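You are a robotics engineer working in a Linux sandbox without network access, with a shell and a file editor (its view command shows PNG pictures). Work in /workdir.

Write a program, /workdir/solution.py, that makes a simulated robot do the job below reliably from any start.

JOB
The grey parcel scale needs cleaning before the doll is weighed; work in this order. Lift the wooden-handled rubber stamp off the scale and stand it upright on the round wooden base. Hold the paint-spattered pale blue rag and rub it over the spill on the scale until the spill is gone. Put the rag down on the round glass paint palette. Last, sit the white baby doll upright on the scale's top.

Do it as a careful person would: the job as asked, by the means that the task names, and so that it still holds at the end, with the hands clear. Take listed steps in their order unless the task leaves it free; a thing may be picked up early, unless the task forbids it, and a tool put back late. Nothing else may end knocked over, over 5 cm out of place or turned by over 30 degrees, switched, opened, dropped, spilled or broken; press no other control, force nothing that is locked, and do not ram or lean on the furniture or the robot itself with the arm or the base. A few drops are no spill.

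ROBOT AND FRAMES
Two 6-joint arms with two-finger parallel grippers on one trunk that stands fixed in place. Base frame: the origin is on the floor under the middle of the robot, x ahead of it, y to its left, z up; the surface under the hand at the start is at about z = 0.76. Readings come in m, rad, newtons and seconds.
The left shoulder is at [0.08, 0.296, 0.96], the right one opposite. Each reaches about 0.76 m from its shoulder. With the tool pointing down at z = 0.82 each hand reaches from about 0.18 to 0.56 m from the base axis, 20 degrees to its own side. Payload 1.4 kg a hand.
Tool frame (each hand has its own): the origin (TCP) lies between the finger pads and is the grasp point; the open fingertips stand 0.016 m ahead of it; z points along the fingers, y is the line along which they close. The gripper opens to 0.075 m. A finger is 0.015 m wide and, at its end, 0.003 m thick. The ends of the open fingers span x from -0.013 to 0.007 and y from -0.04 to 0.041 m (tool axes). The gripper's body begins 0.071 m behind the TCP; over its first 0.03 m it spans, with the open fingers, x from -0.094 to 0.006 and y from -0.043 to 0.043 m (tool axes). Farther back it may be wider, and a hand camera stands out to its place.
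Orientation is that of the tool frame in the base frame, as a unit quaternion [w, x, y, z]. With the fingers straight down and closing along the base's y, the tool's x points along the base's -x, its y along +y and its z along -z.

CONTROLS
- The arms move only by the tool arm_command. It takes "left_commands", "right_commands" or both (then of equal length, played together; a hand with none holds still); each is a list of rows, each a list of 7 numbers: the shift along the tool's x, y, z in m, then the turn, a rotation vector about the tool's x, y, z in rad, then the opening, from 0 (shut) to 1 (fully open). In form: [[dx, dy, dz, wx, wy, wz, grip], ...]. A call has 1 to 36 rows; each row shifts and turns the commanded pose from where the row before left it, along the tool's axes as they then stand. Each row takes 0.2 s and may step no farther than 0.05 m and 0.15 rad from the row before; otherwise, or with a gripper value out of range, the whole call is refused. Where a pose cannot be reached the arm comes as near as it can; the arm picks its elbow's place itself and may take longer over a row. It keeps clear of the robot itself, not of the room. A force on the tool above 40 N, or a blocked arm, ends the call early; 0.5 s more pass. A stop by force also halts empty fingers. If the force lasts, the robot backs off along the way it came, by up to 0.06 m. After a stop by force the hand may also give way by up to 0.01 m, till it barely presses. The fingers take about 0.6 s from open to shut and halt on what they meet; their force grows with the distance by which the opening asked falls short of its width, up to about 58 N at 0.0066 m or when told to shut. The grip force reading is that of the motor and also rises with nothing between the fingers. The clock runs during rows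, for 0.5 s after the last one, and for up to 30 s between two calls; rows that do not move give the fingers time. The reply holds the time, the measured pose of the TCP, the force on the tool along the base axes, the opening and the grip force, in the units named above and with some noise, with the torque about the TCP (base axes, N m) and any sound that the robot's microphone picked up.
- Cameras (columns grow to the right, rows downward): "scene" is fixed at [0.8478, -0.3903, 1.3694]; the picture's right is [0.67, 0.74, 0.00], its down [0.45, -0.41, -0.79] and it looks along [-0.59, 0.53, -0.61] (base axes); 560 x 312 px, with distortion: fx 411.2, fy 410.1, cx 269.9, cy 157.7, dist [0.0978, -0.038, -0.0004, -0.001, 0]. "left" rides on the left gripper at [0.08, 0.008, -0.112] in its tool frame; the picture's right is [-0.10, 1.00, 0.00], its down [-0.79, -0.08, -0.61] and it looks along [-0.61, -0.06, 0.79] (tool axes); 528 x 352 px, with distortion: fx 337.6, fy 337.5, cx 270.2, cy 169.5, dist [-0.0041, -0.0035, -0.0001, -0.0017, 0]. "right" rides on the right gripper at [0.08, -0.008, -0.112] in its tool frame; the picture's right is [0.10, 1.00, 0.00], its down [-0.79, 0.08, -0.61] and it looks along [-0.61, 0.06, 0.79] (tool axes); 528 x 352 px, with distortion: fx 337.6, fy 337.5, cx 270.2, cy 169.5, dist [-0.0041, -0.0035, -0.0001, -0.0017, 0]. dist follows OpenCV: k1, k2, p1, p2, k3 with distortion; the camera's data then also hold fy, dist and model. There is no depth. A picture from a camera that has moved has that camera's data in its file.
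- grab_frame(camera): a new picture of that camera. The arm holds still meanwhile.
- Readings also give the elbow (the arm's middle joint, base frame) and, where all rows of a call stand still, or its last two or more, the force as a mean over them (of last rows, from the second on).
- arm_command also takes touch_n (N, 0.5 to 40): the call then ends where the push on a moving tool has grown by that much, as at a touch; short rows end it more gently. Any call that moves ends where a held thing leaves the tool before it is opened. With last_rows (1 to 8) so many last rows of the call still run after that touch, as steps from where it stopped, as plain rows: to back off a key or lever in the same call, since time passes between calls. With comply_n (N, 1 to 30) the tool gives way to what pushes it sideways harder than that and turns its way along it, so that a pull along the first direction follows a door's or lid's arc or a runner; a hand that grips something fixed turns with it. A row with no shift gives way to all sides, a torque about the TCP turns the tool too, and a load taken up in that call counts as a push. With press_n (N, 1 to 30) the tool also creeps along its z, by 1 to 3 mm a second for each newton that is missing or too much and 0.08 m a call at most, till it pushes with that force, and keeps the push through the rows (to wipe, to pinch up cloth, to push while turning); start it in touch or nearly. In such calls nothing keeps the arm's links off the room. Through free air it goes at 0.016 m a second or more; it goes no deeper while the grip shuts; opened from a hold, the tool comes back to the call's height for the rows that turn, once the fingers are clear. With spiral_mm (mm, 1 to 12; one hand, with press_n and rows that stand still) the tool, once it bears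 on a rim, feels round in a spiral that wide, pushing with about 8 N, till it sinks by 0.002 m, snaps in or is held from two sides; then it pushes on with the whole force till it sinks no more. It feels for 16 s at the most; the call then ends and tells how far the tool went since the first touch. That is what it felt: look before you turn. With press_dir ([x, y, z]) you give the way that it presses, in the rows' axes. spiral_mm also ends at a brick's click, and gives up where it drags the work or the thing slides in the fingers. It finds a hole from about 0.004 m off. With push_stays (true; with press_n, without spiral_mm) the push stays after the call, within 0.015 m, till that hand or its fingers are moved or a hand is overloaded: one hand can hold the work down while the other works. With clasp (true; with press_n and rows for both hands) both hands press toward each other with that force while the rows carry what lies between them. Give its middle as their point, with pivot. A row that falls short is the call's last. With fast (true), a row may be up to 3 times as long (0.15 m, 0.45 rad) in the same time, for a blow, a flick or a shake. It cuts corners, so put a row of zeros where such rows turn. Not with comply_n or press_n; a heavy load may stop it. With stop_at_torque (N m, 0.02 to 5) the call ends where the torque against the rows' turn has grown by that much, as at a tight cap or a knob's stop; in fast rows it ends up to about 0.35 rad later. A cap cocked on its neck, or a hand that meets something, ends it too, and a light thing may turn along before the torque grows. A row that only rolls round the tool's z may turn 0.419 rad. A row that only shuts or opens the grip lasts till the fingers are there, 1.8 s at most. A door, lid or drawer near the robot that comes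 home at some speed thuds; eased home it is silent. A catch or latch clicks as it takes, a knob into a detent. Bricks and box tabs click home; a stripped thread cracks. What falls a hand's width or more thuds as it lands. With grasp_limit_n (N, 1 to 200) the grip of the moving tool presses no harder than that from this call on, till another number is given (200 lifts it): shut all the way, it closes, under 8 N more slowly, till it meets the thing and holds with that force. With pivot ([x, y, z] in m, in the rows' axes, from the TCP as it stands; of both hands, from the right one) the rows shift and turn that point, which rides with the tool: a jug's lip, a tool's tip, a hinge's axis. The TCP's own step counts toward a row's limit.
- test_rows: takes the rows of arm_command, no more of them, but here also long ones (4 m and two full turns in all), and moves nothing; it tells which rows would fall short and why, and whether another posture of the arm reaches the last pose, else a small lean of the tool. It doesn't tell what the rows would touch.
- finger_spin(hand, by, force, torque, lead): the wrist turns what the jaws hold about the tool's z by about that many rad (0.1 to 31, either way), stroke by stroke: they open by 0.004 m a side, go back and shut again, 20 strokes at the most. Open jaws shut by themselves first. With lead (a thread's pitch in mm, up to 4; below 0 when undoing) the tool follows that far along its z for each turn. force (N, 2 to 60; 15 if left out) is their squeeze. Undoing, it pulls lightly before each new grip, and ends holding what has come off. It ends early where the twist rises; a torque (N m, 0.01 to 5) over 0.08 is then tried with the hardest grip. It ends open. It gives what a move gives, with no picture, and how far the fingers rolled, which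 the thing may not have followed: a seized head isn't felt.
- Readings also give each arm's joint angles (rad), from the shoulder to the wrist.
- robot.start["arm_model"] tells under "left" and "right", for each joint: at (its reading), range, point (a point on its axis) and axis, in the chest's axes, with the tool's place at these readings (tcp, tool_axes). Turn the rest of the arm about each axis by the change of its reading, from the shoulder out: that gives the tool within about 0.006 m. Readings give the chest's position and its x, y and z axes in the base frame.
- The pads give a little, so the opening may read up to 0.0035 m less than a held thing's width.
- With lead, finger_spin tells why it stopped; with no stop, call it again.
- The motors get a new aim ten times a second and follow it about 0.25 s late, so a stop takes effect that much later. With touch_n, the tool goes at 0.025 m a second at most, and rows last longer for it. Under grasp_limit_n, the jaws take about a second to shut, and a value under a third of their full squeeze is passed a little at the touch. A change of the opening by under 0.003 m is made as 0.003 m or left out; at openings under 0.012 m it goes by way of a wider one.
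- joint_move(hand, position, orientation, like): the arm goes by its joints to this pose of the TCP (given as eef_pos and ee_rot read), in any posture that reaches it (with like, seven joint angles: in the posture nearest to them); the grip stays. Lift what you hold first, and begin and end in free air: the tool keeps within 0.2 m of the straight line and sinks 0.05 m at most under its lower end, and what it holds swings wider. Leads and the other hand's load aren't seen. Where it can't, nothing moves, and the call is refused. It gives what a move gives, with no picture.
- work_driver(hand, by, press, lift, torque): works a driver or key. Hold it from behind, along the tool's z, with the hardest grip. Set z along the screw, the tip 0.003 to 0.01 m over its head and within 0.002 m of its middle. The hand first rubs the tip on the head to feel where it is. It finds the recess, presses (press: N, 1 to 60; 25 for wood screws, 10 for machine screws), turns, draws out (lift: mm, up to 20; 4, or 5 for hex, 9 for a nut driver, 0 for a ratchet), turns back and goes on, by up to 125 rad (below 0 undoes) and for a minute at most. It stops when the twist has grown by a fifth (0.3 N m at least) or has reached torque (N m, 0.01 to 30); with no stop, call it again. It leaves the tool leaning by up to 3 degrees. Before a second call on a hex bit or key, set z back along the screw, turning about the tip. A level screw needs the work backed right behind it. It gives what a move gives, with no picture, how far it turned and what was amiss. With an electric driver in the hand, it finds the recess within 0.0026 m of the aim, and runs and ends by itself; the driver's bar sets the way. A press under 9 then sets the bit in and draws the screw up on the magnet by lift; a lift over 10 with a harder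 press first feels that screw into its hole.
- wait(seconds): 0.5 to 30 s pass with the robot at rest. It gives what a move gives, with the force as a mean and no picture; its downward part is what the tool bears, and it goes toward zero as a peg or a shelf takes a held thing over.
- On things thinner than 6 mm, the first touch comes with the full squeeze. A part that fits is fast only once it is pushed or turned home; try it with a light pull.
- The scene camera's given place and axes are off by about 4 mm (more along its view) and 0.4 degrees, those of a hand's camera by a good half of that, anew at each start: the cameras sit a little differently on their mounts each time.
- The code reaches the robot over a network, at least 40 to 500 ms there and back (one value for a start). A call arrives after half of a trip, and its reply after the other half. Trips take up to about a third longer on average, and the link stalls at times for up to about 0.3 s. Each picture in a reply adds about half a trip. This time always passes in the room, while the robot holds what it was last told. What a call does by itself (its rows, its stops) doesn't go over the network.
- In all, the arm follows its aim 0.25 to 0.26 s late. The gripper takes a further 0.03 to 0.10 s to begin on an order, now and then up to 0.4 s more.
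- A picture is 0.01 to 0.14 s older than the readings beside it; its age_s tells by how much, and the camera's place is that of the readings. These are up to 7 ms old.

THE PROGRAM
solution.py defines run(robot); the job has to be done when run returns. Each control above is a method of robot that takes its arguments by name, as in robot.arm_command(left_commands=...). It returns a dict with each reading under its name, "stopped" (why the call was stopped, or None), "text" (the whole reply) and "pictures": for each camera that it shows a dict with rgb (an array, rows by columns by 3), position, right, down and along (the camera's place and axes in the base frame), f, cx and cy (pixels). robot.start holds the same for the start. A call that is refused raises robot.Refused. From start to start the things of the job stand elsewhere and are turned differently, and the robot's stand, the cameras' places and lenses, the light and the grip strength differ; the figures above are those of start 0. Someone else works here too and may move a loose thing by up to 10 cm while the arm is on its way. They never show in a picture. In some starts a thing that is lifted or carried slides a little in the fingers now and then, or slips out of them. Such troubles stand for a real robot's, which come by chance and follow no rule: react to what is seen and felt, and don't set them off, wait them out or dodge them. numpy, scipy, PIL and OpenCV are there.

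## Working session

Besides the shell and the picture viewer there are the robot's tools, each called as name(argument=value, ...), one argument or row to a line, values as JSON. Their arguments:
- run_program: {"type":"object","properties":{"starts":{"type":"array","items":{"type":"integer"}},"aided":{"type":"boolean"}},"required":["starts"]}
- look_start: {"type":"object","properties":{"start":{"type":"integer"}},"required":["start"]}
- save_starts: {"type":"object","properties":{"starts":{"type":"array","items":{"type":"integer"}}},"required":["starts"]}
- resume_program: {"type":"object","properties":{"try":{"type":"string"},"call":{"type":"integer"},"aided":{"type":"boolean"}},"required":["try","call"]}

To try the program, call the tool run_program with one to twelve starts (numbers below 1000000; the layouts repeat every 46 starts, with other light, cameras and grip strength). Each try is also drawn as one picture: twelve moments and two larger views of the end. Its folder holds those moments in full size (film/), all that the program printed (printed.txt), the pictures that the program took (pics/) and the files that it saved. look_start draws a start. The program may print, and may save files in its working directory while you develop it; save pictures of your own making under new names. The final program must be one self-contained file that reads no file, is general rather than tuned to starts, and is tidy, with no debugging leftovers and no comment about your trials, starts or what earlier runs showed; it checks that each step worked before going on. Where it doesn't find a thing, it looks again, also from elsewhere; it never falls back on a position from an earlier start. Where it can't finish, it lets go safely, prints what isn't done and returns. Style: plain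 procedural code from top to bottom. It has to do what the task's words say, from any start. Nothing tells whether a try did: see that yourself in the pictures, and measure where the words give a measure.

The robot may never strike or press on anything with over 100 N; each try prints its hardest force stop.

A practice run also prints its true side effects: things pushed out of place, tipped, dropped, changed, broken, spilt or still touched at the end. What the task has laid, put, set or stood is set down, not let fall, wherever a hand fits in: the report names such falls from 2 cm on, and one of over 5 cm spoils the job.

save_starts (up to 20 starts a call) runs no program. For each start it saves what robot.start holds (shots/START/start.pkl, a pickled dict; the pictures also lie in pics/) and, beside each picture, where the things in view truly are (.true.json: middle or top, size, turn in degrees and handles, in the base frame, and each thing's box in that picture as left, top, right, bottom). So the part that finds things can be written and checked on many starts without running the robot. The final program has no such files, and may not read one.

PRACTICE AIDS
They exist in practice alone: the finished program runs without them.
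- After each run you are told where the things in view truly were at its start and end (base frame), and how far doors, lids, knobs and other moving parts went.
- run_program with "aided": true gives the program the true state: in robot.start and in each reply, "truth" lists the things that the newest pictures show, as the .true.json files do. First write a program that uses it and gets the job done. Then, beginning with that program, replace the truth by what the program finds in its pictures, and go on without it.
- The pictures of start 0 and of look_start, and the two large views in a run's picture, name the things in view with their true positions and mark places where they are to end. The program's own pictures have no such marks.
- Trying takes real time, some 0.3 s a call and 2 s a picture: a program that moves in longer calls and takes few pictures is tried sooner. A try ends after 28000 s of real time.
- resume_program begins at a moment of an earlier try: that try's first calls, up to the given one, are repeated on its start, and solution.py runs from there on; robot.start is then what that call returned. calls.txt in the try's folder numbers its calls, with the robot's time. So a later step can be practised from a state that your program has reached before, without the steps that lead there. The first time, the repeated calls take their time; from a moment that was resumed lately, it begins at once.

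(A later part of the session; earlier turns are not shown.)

```bash
cd /workdir/dev; ls; cat build.sh; wc -l a_head.py b_motion.py c_vision.py d_job.py z_log.py; cat a_head.py b_motion.py
```

```text
a_head.py
b_motion.py
bias.pkl
build.sh
c_vision.py
clean.py
d_job.py
data.py
ed.py
f_drop2.py
f_dropdata.py
f_mv.py
f_rag.py
f_sw.py
f_tp.py
f_up.py
feat.pkl
geo.py
gt.pkl
gt.py
gtall.py
heaps.pkl
kin.py
lib0.py
m1.png
m2.png
mont.py
off.py
p1_motion.py
p2_vision.py
p3_aided.py
pick.py
q1_motion.py
show.py
stats.py
t_cal.py
t_circ.py
t_col.py
t_det.py
t_err.py
t_feat.py
t_gr.py
t_head.py
t_heap.py
t_hp.py
t_hp2.py
t_hp3.py
t_kin2.py
t_lean.py
t_ly.py
t_ly2.py
t_over.py
t_pal.py
t_pal2.py
t_place.py
t_size.py
t_spill.py
t_up.py
t_up2.py
t_vis.py
v_ball.py
v_end.py
v_fit.py
v_heap.py
v_lay.py
v_ly.py
z_log.py
#!/bin/bash
cd /workdir/dev
cat a_head.py b_motion.py c_vision.py d_job.py > clean.py
if [ "$1" = clean ]; then cp clean.py ../solution.py; else
(cat clean.py; echo; echo "WRAP='calibrate find grasp plan_carry carry_over look_past_load set_down stands_on stand_on take_rag look_past_rag inspect_scale rub lay_rag lies_on_palette has_moved feel_down pinch raise_fallen plan_raise'.split()"; cat z_log.py; [ -n "$1" ] && cat $1) > ../solution.py; fi
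python -m py_compile ../solution.py && wc -l clean.py
   67 a_head.py
  229 b_motion.py
  368 c_vision.py
  422 d_job.py
   73 z_log.py
 1159 total
"""Clean the parcel scale and sit the doll on it.

Order of work: stamp from the scale to the wooden base, wipe the spill with the rag,
rag to the palette, doll onto the scale.  Lengths are in metres, in the base frame.
A thing's place is (x, y, z, yaw): that of its top, or of the stamp's knob or the doll's head.
"""
import functools
import itertools

import cv2
import numpy as np
from scipy.optimize import least_squares
from scipy.spatial.transform import Rotation

UP = np.array([0.0, 0.0, 1.0])
HANDS = ("left", "right")

# The flat things.
TABLE = 0.76
TOPS = {"scale": TABLE + 0.018, "base": TABLE + 0.012, "palette": TABLE + 0.013, "rag": TABLE + 0.002}
RADII = {"scale": 0.085, "base": 0.049, "palette": 0.085, "rag": 0.099}
SYMMETRY = {"scale": 2 * np.pi, "rag": np.pi / 2}
SCALE_HALF = np.array([0.110, 0.085])
PAN = np.array([0.018, 0.0, 0.0])                     # middle of the weighing top, in the scale's axes
RUB_HALF = 0.058                                      # the fingers stay this near to that middle
DISPLAY, BUTTON = (-0.085, 0.0), (-0.086, -0.054)

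# The tall things are held by a ball: the stamp's knob, the doll's head.
BALLS = {"stamp": 0.0155, "doll": 0.0285}
STANDS = {"stamp": 0.061, "doll": 0.100}              # the ball's middle over the thing's foot
NECKS = {"stamp": 0.2, "doll": 0.35}                  # radii under that middle where the neck begins
GRIPS = {"stamp": (0.023, 0.039), "doll": (0.044, 0.070), "rag": (0.001, 0.011)}      # openings when held
# What hangs under the TCP when a thing is held, as rings: (radius, height).
LOADS = {"stamp": [(0.015, 0.012), (0.035, -0.04), (0.035, -0.061)],
         "doll": [(0.028, 0.015), (0.065, -0.04), (0.075, -0.1)],
         "rag": [(0.03, 0.0), (0.045, -0.06), (0.045, -0.125)]}

# Where a hand that holds one of them sees its target from: so far short of it, so far beside it.
OUTLOOKS = {"stamp": [(0.10, 0.13), (0.05, 0.12), (0.15, 0.17)], "doll": [(0.15, 0.09), (0.20, 0.12), (0.11, 0.07)]}

# Vision.
CELL = 0.003                                          # of top views
FAINT_EDGE = 0.01
TRUST = {"scale": 60, "base": 8, "palette": 8, "rag": 2, "stamp": 12, "doll": 5}   # weight of an outline
GOOD = {"scale": 0.7, "base": 0.82, "palette": 0.75, "rag": 0.55, "stamp": 0.92, "doll": 0.72}
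FAIR = {"scale": 0.56, "base": 0.62, "palette": 0.38, "rag": 0.45}      # will do where a part is hidden

# The robot.
TRAVEL_HEIGHT = 0.945                                 # the whole hand is higher than the doll here
SLAB_FRONT, SLAB_TOP = 0.16, 0.855                    # of the slab that carries the arms
PAD_X = -0.003                                        # the middle of the finger pads, along the tool's x
WRIST = np.array([-0.044, 0.0, -0.240])               # the wrist's pitch joint, in tool axes
REACH = 0.5                                           # from shoulder to wrist, short of a stretched arm
LEANS = np.radians([0, 8, 16, 22, 28, 34, 40, 46, 52, 58, -10, -20])
TWISTS = (0.0, 0.3, -0.3, 0.6, -0.6, 0.9, -0.9)       # of the hand against the arm's heading
MARGINS = (0.018, 0.003)                              # room wanted, room needed

robot = None
now = {}            # newest readings
grip = {}           # opening last asked of each hand
held = {}           # what each hand holds
pivot = {}          # each arm's upright first axis
bias = {}           # each calibrated hand's true axes in its read axes, and its true place less the read one
tints = {}          # the table's colour in each camera's pictures
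things = {}         # each thing's place when last seen
overview = {}       # each thing's place when last seen by the scene camera
crumpled = set()    # the rag, once it has been pinched


# ---------------------------------------------------------------- geometry

def turn(vector):
    return Rotation.from_rotvec(vector).as_matrix()


def flat(vector):
    return np.linalg.norm(np.asarray(vector)[..., :2], axis=-1)


def ramp(value, zero, one):
    return np.clip((value - zero) / (one - zero), 0.0, 1.0)


def at_height(point, z):
    return np.array([point[0], point[1], z])


def heading(angle):
    return np.array([np.cos(angle), np.sin(angle), 0.0])


def attitude(yaw, lean):
    """Tool axes: fingers down, then leaning toward the heading yaw."""
    return turn([0, 0, yaw]) @ turn([0, -lean, 0]) @ np.diag([-1.0, 1.0, -1.0])


def bearing(hand, point):
    """Heading of a point as seen from the arm's first axis."""
    return np.arctan2(point[1] - pivot[hand][1], point[0] - pivot[hand][0])


def polar(hand, distance, angle, z):
    return at_height(pivot[hand] + distance * heading(angle), z)


def on_scale(points):
    """From the scale's axes to the base frame."""
    return things["scale"][:3] + points @ turn([0, 0, things["scale"][3]]).T


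def floor(points):
    """Height of the surface under these points."""
    height = np.full(points.shape[:-1], TABLE)
    if "scale" in things:
        local = (points - things["scale"][:3]) @ turn([0, 0, things["scale"][3]])
        height = np.where((abs(local[..., :2]) < SCALE_HALF).all(-1), TOPS["scale"], height)
    if "base" in things:
        height = np.where(flat(points - things["base"][:3]) < RADII["base"], TOPS["base"], height)
    return height


def load_points(name):
    return np.array([at_height(radius * heading(k * np.pi / 6), z) for radius, z in LOADS[name] for k in range(12)])


# ---------------------------------------------------------------- moving the arms

def read_pose(hand):
    w, x, y, z = now[hand + "_ee_rot"]
    return np.array(now[hand + "_eef_pos"]), Rotation.from_quat([x, y, z, w]).as_matrix()


def pose(hand):
    """The tool's pose, freed of the error that its camera has shown."""
    (point, axes), (spin, shift) = read_pose(hand), bias.get(hand, (np.eye(3), 0.0))
    return point + shift, axes @ spin


def as_read(hand, point, axes):
    spin, shift = bias.get(hand, (np.eye(3), 0.0))
    return point - shift, axes @ spin.T


def path(hand, start, end, step=0.03):
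    """Poses from start to end, in an arc round the arm's first axis."""
    (p0, axes0), (p1, axes1) = start, end
    a0, a1 = bearing(hand, p0), bearing(hand, p1)
    r0, r1 = flat(p0 - pivot[hand]), flat(p1 - pivot[hand])
    twist = Rotation.from_matrix(axes0.T @ turn([0, 0, a0 - a1]) @ axes1).as_rotvec()
    length = np.linalg.norm([r1 - r0, (a1 - a0) * max(r0, r1), p1[2] - p0[2]])
    count = int(max(length / step, (np.linalg.norm(twist) + abs(a1 - a0)) / 0.13)) + 1
    return [(polar(hand, r0 + t * (r1 - r0), a0 + t * (a1 - a0), p0[2] + t * (p1[2] - p0[2])),
             turn([0, 0, t * (a1 - a0)]) @ axes0 @ turn(t * twist)) for t in np.arange(1, count + 1) / count]


def path_through(hand, stops, step=0.03):
    return [p for start, end in zip([pose(hand)] + stops, stops) for p in path(hand, start, end, step)]


def rows_through(hand, poses):
    poses = [as_read(hand, *p) for p in poses]
    rows = []
    for (p0, axes0), (p1, axes1) in zip([read_pose(hand)] + poses, poses):
        spin = Rotation.from_matrix(axes0.T @ axes1).as_rotvec()
        rows.append([float(v) for v in (*axes0.T @ (p1 - p0), *spin, grip[hand])])
    return rows


def fills_grip(hand, name):
    """Whether the shut fingers stand as far apart as they do with this thing between them."""
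    narrowest, widest = GRIPS[name]
    return narrowest < now[hand + "_opening"] < widest


def has_lost(hand):
    """Whether a thing has left the fingers; it is then noted as being under them."""
    if hand not in held or fills_grip(hand, held[hand]):
        return False
    name = held.pop(hand)
    things[name] = np.append(at_height(pose(hand)[0], things[name][2]), 0.0)
    return True


def play(hand, rows, **options):
    """Run rows.  Returns whether they ran to their end without anything leaving the fingers."""
    for first in range(0, len(rows), 36):
        if has_lost(hand):
            return False
        now.update(robot.arm_command(**{hand + "_commands": rows[first:first + 36]}, **options))
        stopped = now["stopped"]
        if stopped and hand in held:
            now.update(robot.wait(seconds=1.5))
        if has_lost(hand) or stopped:
            return False
    return True


def move(hand, point, axes=None, step=0.03, within=None):
    """Move the tool; with `within`, make up for the soft joints till it is that near."""
    goal = (np.array(point[:3]), pose(hand)[1] if axes is None else axes)
    for _ in range(4):
        if not play(hand, rows_through(hand, path_through(hand, [goal], step))):
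            return False
        if within is None or not within < np.linalg.norm(pose(hand)[0] - goal[0]) < 0.04:
            break
    return True


def nudge(hand, shift):
    """Shift the commanded pose by a small vector of the base frame."""
    return play(hand, [[float(v) for v in (*read_pose(hand)[1].T @ shift, 0, 0, 0, grip[hand])]])


def set_grip(hand, opening, **options):
    grip[hand] = opening
    play(hand, [[0, 0, 0, 0, 0, 0, opening]], **options)


def travel(hand, point, axes, within=None):
    """Go to a pose by way of the height at which the hand clears everything."""
    if pose(hand)[0][2] < TRAVEL_HEIGHT - 0.012:
        if not move(hand, at_height(pose(hand)[0], TRAVEL_HEIGHT), within=0.012):
            return False
    if point[2] < TRAVEL_HEIGHT - 0.012 and not move(hand, at_height(point, TRAVEL_HEIGHT), axes, step=0.04):
        return False
    return move(hand, point, axes, step=0.04, within=within)


def park(hand):
    """Take the hand up and out to its own side."""
    side = 0.7 * np.sign(pivot[hand][1])
    point = polar(hand, 0.22, side, 0.98)
    return np.linalg.norm(pose(hand)[0] - point) < 0.03 or travel(hand, point, attitude(side, 0.0))


def feel_down(hand, lowest, force=6.0):
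    """Lower the tool in small steps till it stands still and presses with `force`.

    Friction in the joints shows both as force and as short stalls, so both signs are needed.
    Returns whether the tool met something above `lowest`."""
    if not nudge(hand, -0.01 * UP):
        return False
    heights = [pose(hand)[0][2]]
    while heights[-1] > lowest and nudge(hand, -0.003 * UP):
        heights.append(pose(hand)[0][2])
        stalled = np.sum(np.array(heights) < heights[-1] + 0.0025) - 1
        push = now[hand + "_wrist_force"][2]
        if stalled >= force / 1.2 or (stalled >= 2 and push > force) or push > force + 8:
            return True
    return False


# ---------------------------------------------------------------- choosing how to hold the hand

def hand_points(opening):
    """Points on the outside of the gripper and its camera, in tool axes."""
    points = [(x, y, z) for x in (-0.094, -0.044, 0.006) for y in (-0.045, 0, 0.045) for z in (-0.071, -0.1)]
    points += [(x, y, z) for x in (0.06, 0.1) for y in (-0.03, 0, 0.03) for z in (-0.095, -0.135)]
    points += [(0.03, 0, -0.12), (-0.01, 0, -0.17), (0.0, 0, -0.24)]
    finger = [(0, 0.003, 0.016), (0, 0.008, -0.015), (0, 0.025, -0.05), (-0.05, 0.012, -0.035)]
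    return np.array(points + [(x, side * (y + opening / 2), z) for x, y, z in finger for side in (-1, 1)])


def room(hand, name, poses):
    """Least room of a hand at work on one thing: to the slab, the other tall things and the end of its reach."""
    shape = hand_points(now[hand + "_opening"] if hand in held else 0.075)
    points = np.vstack([point + shape @ axes.T for point, axes in poses]
                       + [point + load_points(name) for point, _ in poses if held.get(hand) in BALLS])
    wrists = np.array([point + axes @ WRIST - pivot[hand] for point, axes in (as_read(hand, *p) for p in poses)])
    gaps = [REACH - np.hypot(flat(wrists) - 0.02, wrists[:, 2]),
            np.maximum(points[:, 0] - SLAB_FRONT, points[:, 2] - SLAB_TOP)]
    for other in BALLS.keys() & things.keys() - {name}:
        ball, radius, foot = things[other][:3], BALLS[other], LOADS[other][-1][0]
        for wide, top in ((radius + 0.004, radius + 0.003), (foot, -0.03)):
            gaps.append(np.maximum(flat(points - ball) - wide, points[:, 2] - ball[2] - top))
    return np.concatenate(gaps).min()


def feasible(hand, poses):
    """Whether the arm, coming from above, gets to these poses."""
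    angle = bearing(hand, poses[0][0])
    entry = (polar(hand, 0.3, angle, TRAVEL_HEIGHT), attitude(angle, 0.2))
    return "short" not in robot.test_rows(**{hand + "_commands": rows_through(hand, [entry] + poses)})["text"]


def suits(hand, name, poses, margin):
    return room(hand, name, poses) > margin and feasible(hand, poses)


def choose_axes(hand, name, points, leans=LEANS, back=0.0, margins=MARGINS):
    """The first tool axes that suit these points and a spot `back` behind the first of them, or None."""
    for margin, lean, twist in itertools.product(margins, leans, TWISTS):
        axes = attitude(bearing(hand, points[0]) + twist, lean)
        if suits(hand, name, [(point, axes) for point in [points[0] - back * axes[:, 2], *points]], margin):
            return axes
    return None
```

```bash
cd /workdir/dev; cat c_vision.py
```

```text
# ---------------------------------------------------------------- pictures

def project(view, points):
    local = (points - view["eye"]) @ view["axes"]
    return local[..., :2] / np.maximum(local[..., 2:], 0.02) * view["focal"] + view["centre"]


def sample(image, pixels):
    """Image values at these pixels; zero outside the picture."""
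    rows = pixels.reshape(-1, pixels.shape[-2], 2).astype(np.float32)
    values = [cv2.remap(image, rows[first:first + 30000], None, cv2.INTER_LINEAR)
              for first in range(0, len(rows), 30000)]
    return np.concatenate(values).reshape(pixels.shape[:-1] + image.shape[2:])


def grid(middle, half, step):
    """Points of a level square round `middle`; x grows with the first index, y with the second."""
    offsets = np.arange(-round(half / step), round(half / step) + 1) * step
    return np.asarray(middle)[:3] + np.stack(np.meshgrid(offsets, offsets, [0.0], indexing="ij"), -1)[:, :, 0]


def tilted(view, tilt):
    """The view with its camera tipped about the TCP, by angles about the picture's level axes."""
    right = at_height(view["axes"][:, 0], 0.0)
    spin = turn((tilt[0] * right + tilt[1] * np.cross(UP, right)) / np.linalg.norm(right))
    return {**view, "axes": spin @ view["axes"], "eye": view["tcp"] + spin @ (view["eye"] - view["tcp"]),
            "tipped": spin @ view["tipped"]}


def hide(view, points):
    """Mark what lies behind the hull of these points as not in sight."""
    hull = cv2.convexHull(np.clip(project(view, points), -3000, 3000).astype(np.int32))
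    cv2.fillConvexPoly(view["clear"], hull, 0.0)
    cv2.polylines(view["clear"], [hull], True, 0.0, 16)


def hide_gripper(view, hand):
    point, axes = pose(hand)
    gap = now[hand + "_opening"] / 2
    finger = np.array([(0.007, 0, 0.014), (0.007, 0.003, 0.014), (0.007, 0.007, -0.012), (0.007, 0.025, -0.05),
                       (0.007, 0.025, -0.07), (-0.012, 0, 0.012), (-0.08, 0, -0.07), (0.007, 0, -0.07)])
    for side in (-1, 1):
        hide(view, point + (finger + (0, gap, 0)) * (1, side, 1) @ axes.T)
    body = np.array([(x, y, -0.068) for x in (-0.094, 0.007) for y in (-0.08, 0.08)])
    hide(view, point + body @ axes.T)
    if hand in held:
        hide(view, point + load_points(held[hand]))


def look(camera):
    """Take a picture.  Its colours become (light, warmth, green) in logs, the table's being zero."""
    picture = robot.grab_frame(camera=camera)["pictures"][camera]
    focal, centre = np.array([picture["f"], picture.get("fy", picture["f"])]), np.array([picture["cx"], picture["cy"]])
    lens = np.array([[focal[0], 0, centre[0]], [0, focal[1], centre[1]], [0, 0, 1]]), np.array(picture.get("dist", [0.0] * 5))
    rgb = cv2.undistort(picture["rgb"].astype(np.float32), *lens)
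    inside = cv2.undistort(np.ones(rgb.shape[:2], np.float32), *lens) > 0.99
    left, _, right = np.linalg.svd(np.array([picture["right"], picture["down"], picture["along"]]).T)
    view = {"axes": left @ right, "eye": np.array(picture["position"]), "focal": focal, "centre": centre,
            "clear": inside.astype(np.float32), "tcp": np.array(picture["position"]), "tipped": np.eye(3),
            "hand": None}
    if camera in HANDS:
        (read_point, read_axes), (point, axes) = read_pose(camera), pose(camera)
        spin = axes @ read_axes.T
        view.update(axes=spin @ view["axes"], eye=point + spin @ (view["eye"] - read_point), tcp=point, hand=camera)
        hide_gripper(view, camera)
    logs = np.log(cv2.GaussianBlur(rgb, (0, 0), 0.8) + 3.0)
    colour = logs @ np.array([[1 / 3, 1, -0.5], [1 / 3, 0, 1], [1 / 3, -1, -0.5]], np.float32)
    tints.setdefault(camera, []).append(table_colour(colour[view["clear"] > 0]))
    view["colour"] = colour - np.float32([tints[camera][-1][0], *np.median(tints[camera], axis=0)[1:]])
    return view


def table_colour(colours):
    """The commonest colour among the lighter ones."""
    colours = colours[::7]
    middle = np.median(colours[colours[:, 0] > np.median(colours[:, 0])], axis=0)
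    for _ in range(5):
        weights = np.exp(-0.5 * (((colours - middle) / (0.25, 0.06, 0.06)) ** 2).sum(1)) + 1e-12
        middle = np.average(colours, axis=0, weights=weights)
    return middle


def slopes(colour, blur):
    smooth = cv2.GaussianBlur(colour, (0, 0), blur)
    return cv2.Sobel(smooth, -1, 1, 0) * (blur / 8), cv2.Sobel(smooth, -1, 0, 1) * (blur / 8)


def edges(colour, clear, blur):
    """Edge field: its length is near 1 on a clear edge, its angle twice that of the edge's normal."""
    across, down = slopes(colour, blur)
    around = np.ones((2 * round(1.2 * blur) + 1,) * 2)
    steepest = cv2.dilate((across ** 2 + down ** 2).sum(2), around)
    weight = (cv2.erode(clear, around) > 0.9) / (steepest + FAINT_EDGE ** 2)
    field = np.dstack([(across ** 2 - down ** 2).sum(2), 2 * (across * down).sum(2)]) * weight[..., None]
    return (field - 0.7 * cv2.GaussianBlur(field, (0, 0), 4 * blur)).astype(np.float32)


def doubled(directions):
    """Unit vectors at twice the angle of these."""
    a, b = directions[..., 0], directions[..., 1]
    return np.stack([a * a - b * b, 2 * a * b], -1) / (a * a + b * b + 1e-12)[..., None]


def likeness(name, colour):
    """How well colours suit a thing, from 0 to 1."""
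    light, warmth, green = np.moveaxis(colour, -1, 0)
    if name == "doll":
        return ramp(abs(warmth + 0.07), 0.13, 0.06) * ramp(abs(green), 0.08, 0.04) * ramp(light, -2.0, -1.4)
    if name == "base":
        return ramp(warmth, 0.08, 0.18) * ramp(abs(green - 0.06), 0.2, 0.12) * ramp(light, -1.4, -0.9)
    wood = ramp(warmth, 0.2, 0.4) * ramp(abs(green - 0.07), 0.35, 0.2) * ramp(light, -3.2, -2.6)
    if name == "stamp":
        return wood
    if name == "scale":
        return np.maximum(wood, ramp(warmth, -0.01, -0.05) * ramp(light, -1.1, -0.7))
    return np.maximum(ramp(warmth, -0.03, -0.09) * ramp(light, -1.1, -0.7), ramp(abs(green), 0.15, 0.3))


# ---------------------------------------------------------------- finding things in a picture

def rounded_outline(half_x, half_y, corner, step, middle=(0.0, 0.0)):
    """Points round a level rectangle with round corners, and their outward normals."""
    points, normals = [], []
    for quarter, (depth, width) in enumerate([(half_x, half_y), (half_y, half_x)] * 2):
        spin, inner = turn([0, 0, quarter * np.pi / 2]), np.array([depth - corner, width - corner, 0])
        sides, bends = round(2 * inner[1] / step), round(corner * np.pi / 2 / step)
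        for k in range(sides):
            points.append(spin @ (depth, inner[1] * ((2 * k + 1) / sides - 1), 0))
            normals.append(spin[:, 0])
        for k in range(bends):
            normal = heading((k + 0.5) / bends * np.pi / 2)
            points.append(spin @ (inner + corner * normal))
            normals.append(spin @ normal)
    return np.stack([np.array(points) + (*middle, 0), np.array(normals)])


OUTLINES = {
    "scale": np.hstack([rounded_outline(*SCALE_HALF, 0.018, 0.008),
                        rounded_outline(0.012, 0.030, 0.0, 0.006, DISPLAY),
                        rounded_outline(0.009, 0.009, 0.009, 0.005, BUTTON)]),
    "base": rounded_outline(*[RADII["base"]] * 3, 0.006),
    "palette": rounded_outline(*[RADII["palette"]] * 3, 0.008),
    "rag": rounded_outline(*[RADII["rag"]] * 2, 0.0, 0.008),
}


def ball_outline(name, middles, eye):
    """Points round the visible rim of knobs or heads, their outward normals, and which are free of the neck."""
    rays = middles - eye
    distance = np.linalg.norm(rays, axis=-1, keepdims=True)
    first = np.cross(rays, UP) + (1e-6, 0, 0)
    first /= np.linalg.norm(first, axis=-1, keepdims=True)
    angles = np.linspace(0, 2 * np.pi, 40, endpoint=False)[:, None]
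    normals = np.cos(angles) * first[..., None, :] + np.sin(angles) * np.cross(rays / distance, first)[..., None, :]
    radius = BALLS[name] / np.sqrt(np.maximum(1 - (BALLS[name] / distance) ** 2, 0.1))
    return middles[..., None, :] + normals * radius[..., None], normals, normals[..., 2] > -NECKS[name]


def outline(name, place, eye):
    if name in BALLS:
        return ball_outline(name, place[:3], eye)
    points, normals = OUTLINES[name] @ turn([0, 0, place[3]]).T
    if name == "base" and eye is not None:      # on the near side, the outline is that of its foot
        points = points - np.outer(1 + normals @ at_height(eye - place[:3], 0) / flat(eye - place[:3]), 0.006 * UP)
    return points + place[:3], normals, np.ones(len(points), bool)


def peaks(scores, count, apart):
    """Indices of the highest scores that are some cells apart."""
    scores, found = scores.copy(), []
    for _ in range(count):
        row, column = np.unravel_index(scores.argmax(), scores.shape)
        found.append((row, column))
        cv2.circle(scores, (int(column), int(row)), apart, -1.0, -1)
    return found


@functools.cache
def template(name, yaw):
    """A flat thing from above, in cells: two layers for its outline and one for its colour."""
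    points, normals, _ = outline(name, np.array([0, 0, 0, yaw]), None)
    margin = int(flat(OUTLINES[name][0]).max() / CELL) + 6
    layers = np.zeros((2 * margin + 1, 2 * margin + 1, 3), np.float32)
    cells = np.round(points[:, 1::-1] / CELL).astype(np.int32) + margin
    layers[cells[:, 1], cells[:, 0], :2] = doubled(normals[:, 1::-1]) / len(points)
    inside = cv2.fillConvexPoly(np.zeros(layers.shape[:2]), cv2.convexHull(cells), 1.0)
    around = cv2.dilate(inside, cv2.getStructuringElement(cv2.MORPH_ELLIPSE, (11, 11))) - inside
    layers[..., 2] = 0.6 * inside / inside.sum() - 0.3 * around / around.sum()
    return layers


def flat_guesses(view, name, middle, half):
    """Scores and places (x, y, z, yaw) where a top view looks most like a flat thing."""
    margin = len(template(name, 0.0)) // 2
    cells = grid(at_height(middle, TOPS[name]), half + margin * CELL, CELL)
    pixels = project(view, cells)
    colour, clear = sample(cv2.blur(view["colour"], (3, 3)), pixels), sample(view["clear"], pixels)
    layers = np.dstack([1.5 * cv2.GaussianBlur(edges(colour, clear, 0.8), (0, 0), 0.9),
                        (likeness(name, colour) - 0.5) * clear]).astype(np.float32)
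    yaws = np.arange(0, SYMMETRY.get(name, 0.01), 0.08)
    scores = np.array([cv2.matchTemplate(layers, template(name, yaw), cv2.TM_CCORR) for yaw in yaws])
    if name == "scale":                         # its display more likely faces the robot
        scores += 0.02 * np.cos(yaws)[:, None, None] - 0.02
    best, turns, cells = scores.max(0), scores.argmax(0), cells[margin:-margin, margin:-margin]
    return [(best[at], np.append(cells[at], yaws[turns[at]])) for at in peaks(best, 3, margin // 2)]


def ball_guesses(view, name, middle, half):
    """Scores and places where the picture looks most like a knob or a head."""
    level = grid(at_height(middle, STANDS[name]), half, BALLS[name] / 7)
    level += floor(level)[..., None] * UP
    filled = likeness(name, view["colour"]) * view["clear"]
    guesses = []
    for lift in (-0.008, 0.0, 0.008) if view["hand"] else (0.0,):
        cells = level + lift * UP
        middles = project(view, cells)
        likely = sample(cv2.blur(filled, (15, 15)), middles) > 0.25
        if not likely.any():
            continue
        points, _, free = ball_outline(name, cells[likely], view["eye"])
        pixels = project(view, points)
        outward = pixels - middles[likely][:, None]
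        field = edges(view["colour"], view["clear"], max(1.0, np.percentile(flat(outward), 75) / 14))
        evidence = (sample(field, pixels) * doubled(outward)).sum(-1)
        scores = np.zeros(likely.shape)
        scores[likely] = (evidence * free).sum(-1) / free.sum(-1) * sample(filled, pixels - 0.3 * outward).mean(-1)
        guesses += [(scores[at], np.append(cells[at], 0.0)) for at in peaks(scores, 3, 7)]
    return guesses


def rim(view, name, place):
    """A thing's outline in the picture: pixels, their normals, and which of them count."""
    points, normals, free = outline(name, place, view["eye"])
    along = np.cross(normals, points - view["eye"] if name in BALLS else UP)
    pixels = project(view, points)
    tangents = project(view, points + 1e-3 * along) - pixels
    return pixels, tangents[:, ::-1] * (1, -1) / (flat(tangents)[:, None] + 1e-12), free


def leeway(view, name, place):
    """How many pixels a first guess of the outline may be off."""
    return 0.25 * BALLS.get(name, 0.028) * view["focal"][0] / np.linalg.norm(place[:3] - view["eye"])


def fit_outline(view, name, place, tilt=(0.0, 0.0), loose=0.002):
    """Pull a thing's outline onto the picture's edges, while the camera may tip by about `loose`.

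    Returns the thing's place and the camera's tilt."""
    state = np.array([*place, *tilt])
    usual = np.array([place[2], place[3], 0, 0])
    spread = np.array([0.005 + 0.2 * loose if view["hand"] else 0.001, 1.0, loose, loose])
    smooth = cv2.GaussianBlur(view["colour"], (0, 0), 0.8)
    span, steps = leeway(view, name, place), np.linspace(-1, 1, 41)
    for reach in (span, 0.6 * span, 0.35 * span, 0.25 * span):
        pixels, normals, free = rim(tilted(view, state[4:]), name, state[:4])
        lines = pixels[:, None] + max(reach, 2.0) * steps[:, None] * normals[:, None]
        change = sample(smooth, lines + normals[:, None]) - sample(smooth, lines - normals[:, None])
        pull = np.linalg.norm(change, axis=-1) * (1 - 0.5 * steps ** 2)
        targets = lines[np.arange(len(lines)), pull.argmax(1)]
        weights = ramp(pull.max(1), 0.0, 0.06) * free * (sample(view["clear"], lines).min(1) > 0.9)
        weights *= np.sqrt(TRUST[name] / len(weights))

        def misses(state):
            pixels = rim(tilted(view, state[4:]), name, state[:4])[0]
            off = ((pixels - targets) * normals).sum(1) / (0.4 + 0.08 * span)
            return np.append(weights * off / (1 + off ** 2) ** 0.25, (state[2:] - usual) / spread)

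        state = least_squares(misses, state, x_scale=0.01, max_nfev=8).x
    return state[:4], state[4:]


def rating(view, name, place):
    """From 0 to 1: how well the outline lies on edges and encloses the thing's colours."""
    pixels, normals, free = rim(view, name, place)
    seen = free & (sample(view["clear"], pixels) > 0.9)
    if seen.sum() < 0.25 * free.sum():
        return 0.0
    blur = max(1.0, leeway(view, name, place) / 5)
    sharp = (sample(edges(view["colour"], view["clear"], blur), pixels) * doubled(normals)).sum(-1)
    lines = pixels + np.multiply.outer((-0.7 * blur, 0, 0.7 * blur), normals)
    across, down = (sample(slope, lines) for slope in slopes(view["colour"], blur))
    square = ((across * normals[:, :1] + down * normals[:, 1:]) ** 2).sum(-1)
    askew = ((across * normals[:, 1:] - down * normals[:, :1]) ** 2).sum(-1)
    aligned = (square / (square + 4 * askew + 0.36 * FAINT_EDGE ** 2)).max(0)
    middle = project(view, place[:3])
    within = middle + np.multiply.outer((0.3, 0.6, 0.85), pixels - middle)
    clear = sample(view["clear"], within)
    filling = (likeness(name, sample(view["colour"], within)) * clear).sum() / (clear.sum() + 1)
    return (0.83 * (aligned - 0.4) + 0.8 * sharp)[seen].sum() / (seen.sum() + 0.05 * free.sum()) * ramp(filling, 0, 0.7)


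def overlaps(name, place):
    """Whether a flat thing at this place would lie on one that is surer to be told."""
    order = list(RADII)
    return name in RADII and any(flat(place - things[other]) < 0.75 * (RADII[name] + RADII[other])
                                 for other in order[:order.index(name)] if other in things)


def bare_glass(cells, colour):
    """Which cells of a top view show the palette itself."""
    if "palette" not in things:
        return np.zeros(cells.shape[:-1], bool)
    return (flat(cells - things["palette"][:3]) < RADII["palette"] + 0.012) & (colour[..., 1] < -0.05)


def locate_heap(view, middle):
    """The place of the crumpled rag close to `middle`, a patch full of folds with a few red spatters; or None."""
    cells = grid(at_height(middle, TABLE + 0.025), 0.15, CELL)
    pixels = project(view, cells)
    colour = sample(cv2.blur(view["colour"], (3, 3)), pixels)
    clear = (cv2.erode(sample(view["clear"], pixels), np.ones((5, 5))) > 0.9).astype(np.float32)
    across, down = slopes(colour, 0.8)
    glass = cv2.morphologyEx(bare_glass(cells, colour).astype(np.uint8), cv2.MORPH_CLOSE, np.ones((7, 7)))
    folds = ramp(np.sqrt((across ** 2 + down ** 2).sum(2)), 0.003, 0.008) * clear * (1 - 0.6 * glass)
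    red = ramp(cv2.blur((colour[..., 2] < -0.15) * clear, (35, 35)), 0, 0.004)
    scores = cv2.GaussianBlur(folds, (0, 0), 9) / np.maximum(cv2.GaussianBlur(clear, (0, 0), 9), 0.6)
    scores = scores * (0.7 + 0.3 * red) - 0.3 * (flat(cells - middle[:3]) / 0.1) ** 2
    best = peaks(scores, 1, 1)[0]
    return np.append(at_height(cells[best], TOPS["rag"]), 0.0) if scores[best] > 0.55 else None


def locate(view, name, middle, half=0.13, expected=True, needed=GOOD):
    """A thing's place as a picture shows it round `middle`, where it may be `expected`; or None.

    A camera that isn't calibrated yet may be tipped by several degrees; the view is put right."""
    unsure = view["hand"] is not None and view["hand"] not in bias
    leaning = held.get(view["hand"]) in BALLS
    loose = 0.08 if unsure else 0.06 if leaning else 0.01 if view["hand"] and name == "scale" else 0.002
    guess = ball_guesses if name in BALLS else flat_guesses
    guesses = [(score, place, (pitch, 0.0)) for pitch in (np.radians([-6, -3, 0, 3, 6]) if unsure else [0.0])
               for score, place in guess(tilted(view, (pitch, 0.0)), name, middle, half) if not overlaps(name, place)]
    if expected and name in BALLS:
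        guesses += [(score, place, (0.0, 0.0)) for score, place in guess(view, name, middle, 0.012)[::3]]
    guesses.sort(key=lambda g: -g[0] - 0.15 * expected * ramp(flat(g[1][:2] - middle[:2]), 0.04, 0.02))
    best, result = needed[name], None
    for score, place, tilt in guesses[:5]:
        place, tilt = fit_outline(view, name, place, tilt, loose)
        merit = (rating(tilted(view, tilt), name, place) + 0.5 * score
                 + 0.2 * expected * ramp(flat(place[:2] - middle[:2]), 0.04, 0.02))
        if merit > best:
            best, result = merit, (place, tilt)
    if result is None:
        return None
    view.update(tilted(view, result[1]))
    return result[0]


def spot(view, name, middle=None, half=0.13, beyond=0.0, needed=GOOD):
    """Look for a thing round `middle` or else round its last place; note where it is, if `beyond` that place."""
    place = locate(view, name, things[name] if middle is None else middle, half, middle is None, needed)
    if place is not None and (not beyond or flat(place - things[name]) > beyond):
        things[name] = place
    return place is not None


def stains(view):
    """Points of the scale's top, in its own axes, that this picture shows stained."""
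    cells = grid(PAN, 0.078, 0.0015)
    pixels = project(view, on_scale(cells))
    colour = sample(cv2.GaussianBlur(view["colour"], (0, 0), 1.0), pixels)
    seen = (sample(view["clear"], pixels) > 0.9) & (abs(cells[..., 1]) < 0.074)
    if not seen.any():
        return cells[seen]
    clean = np.percentile(colour[seen], 35, axis=0)
    over = colour - clean
    return cells[seen & (over[..., 1] > 0.07 + 0.3 * ramp(over[..., 0], 0.1, 0.4))]
```

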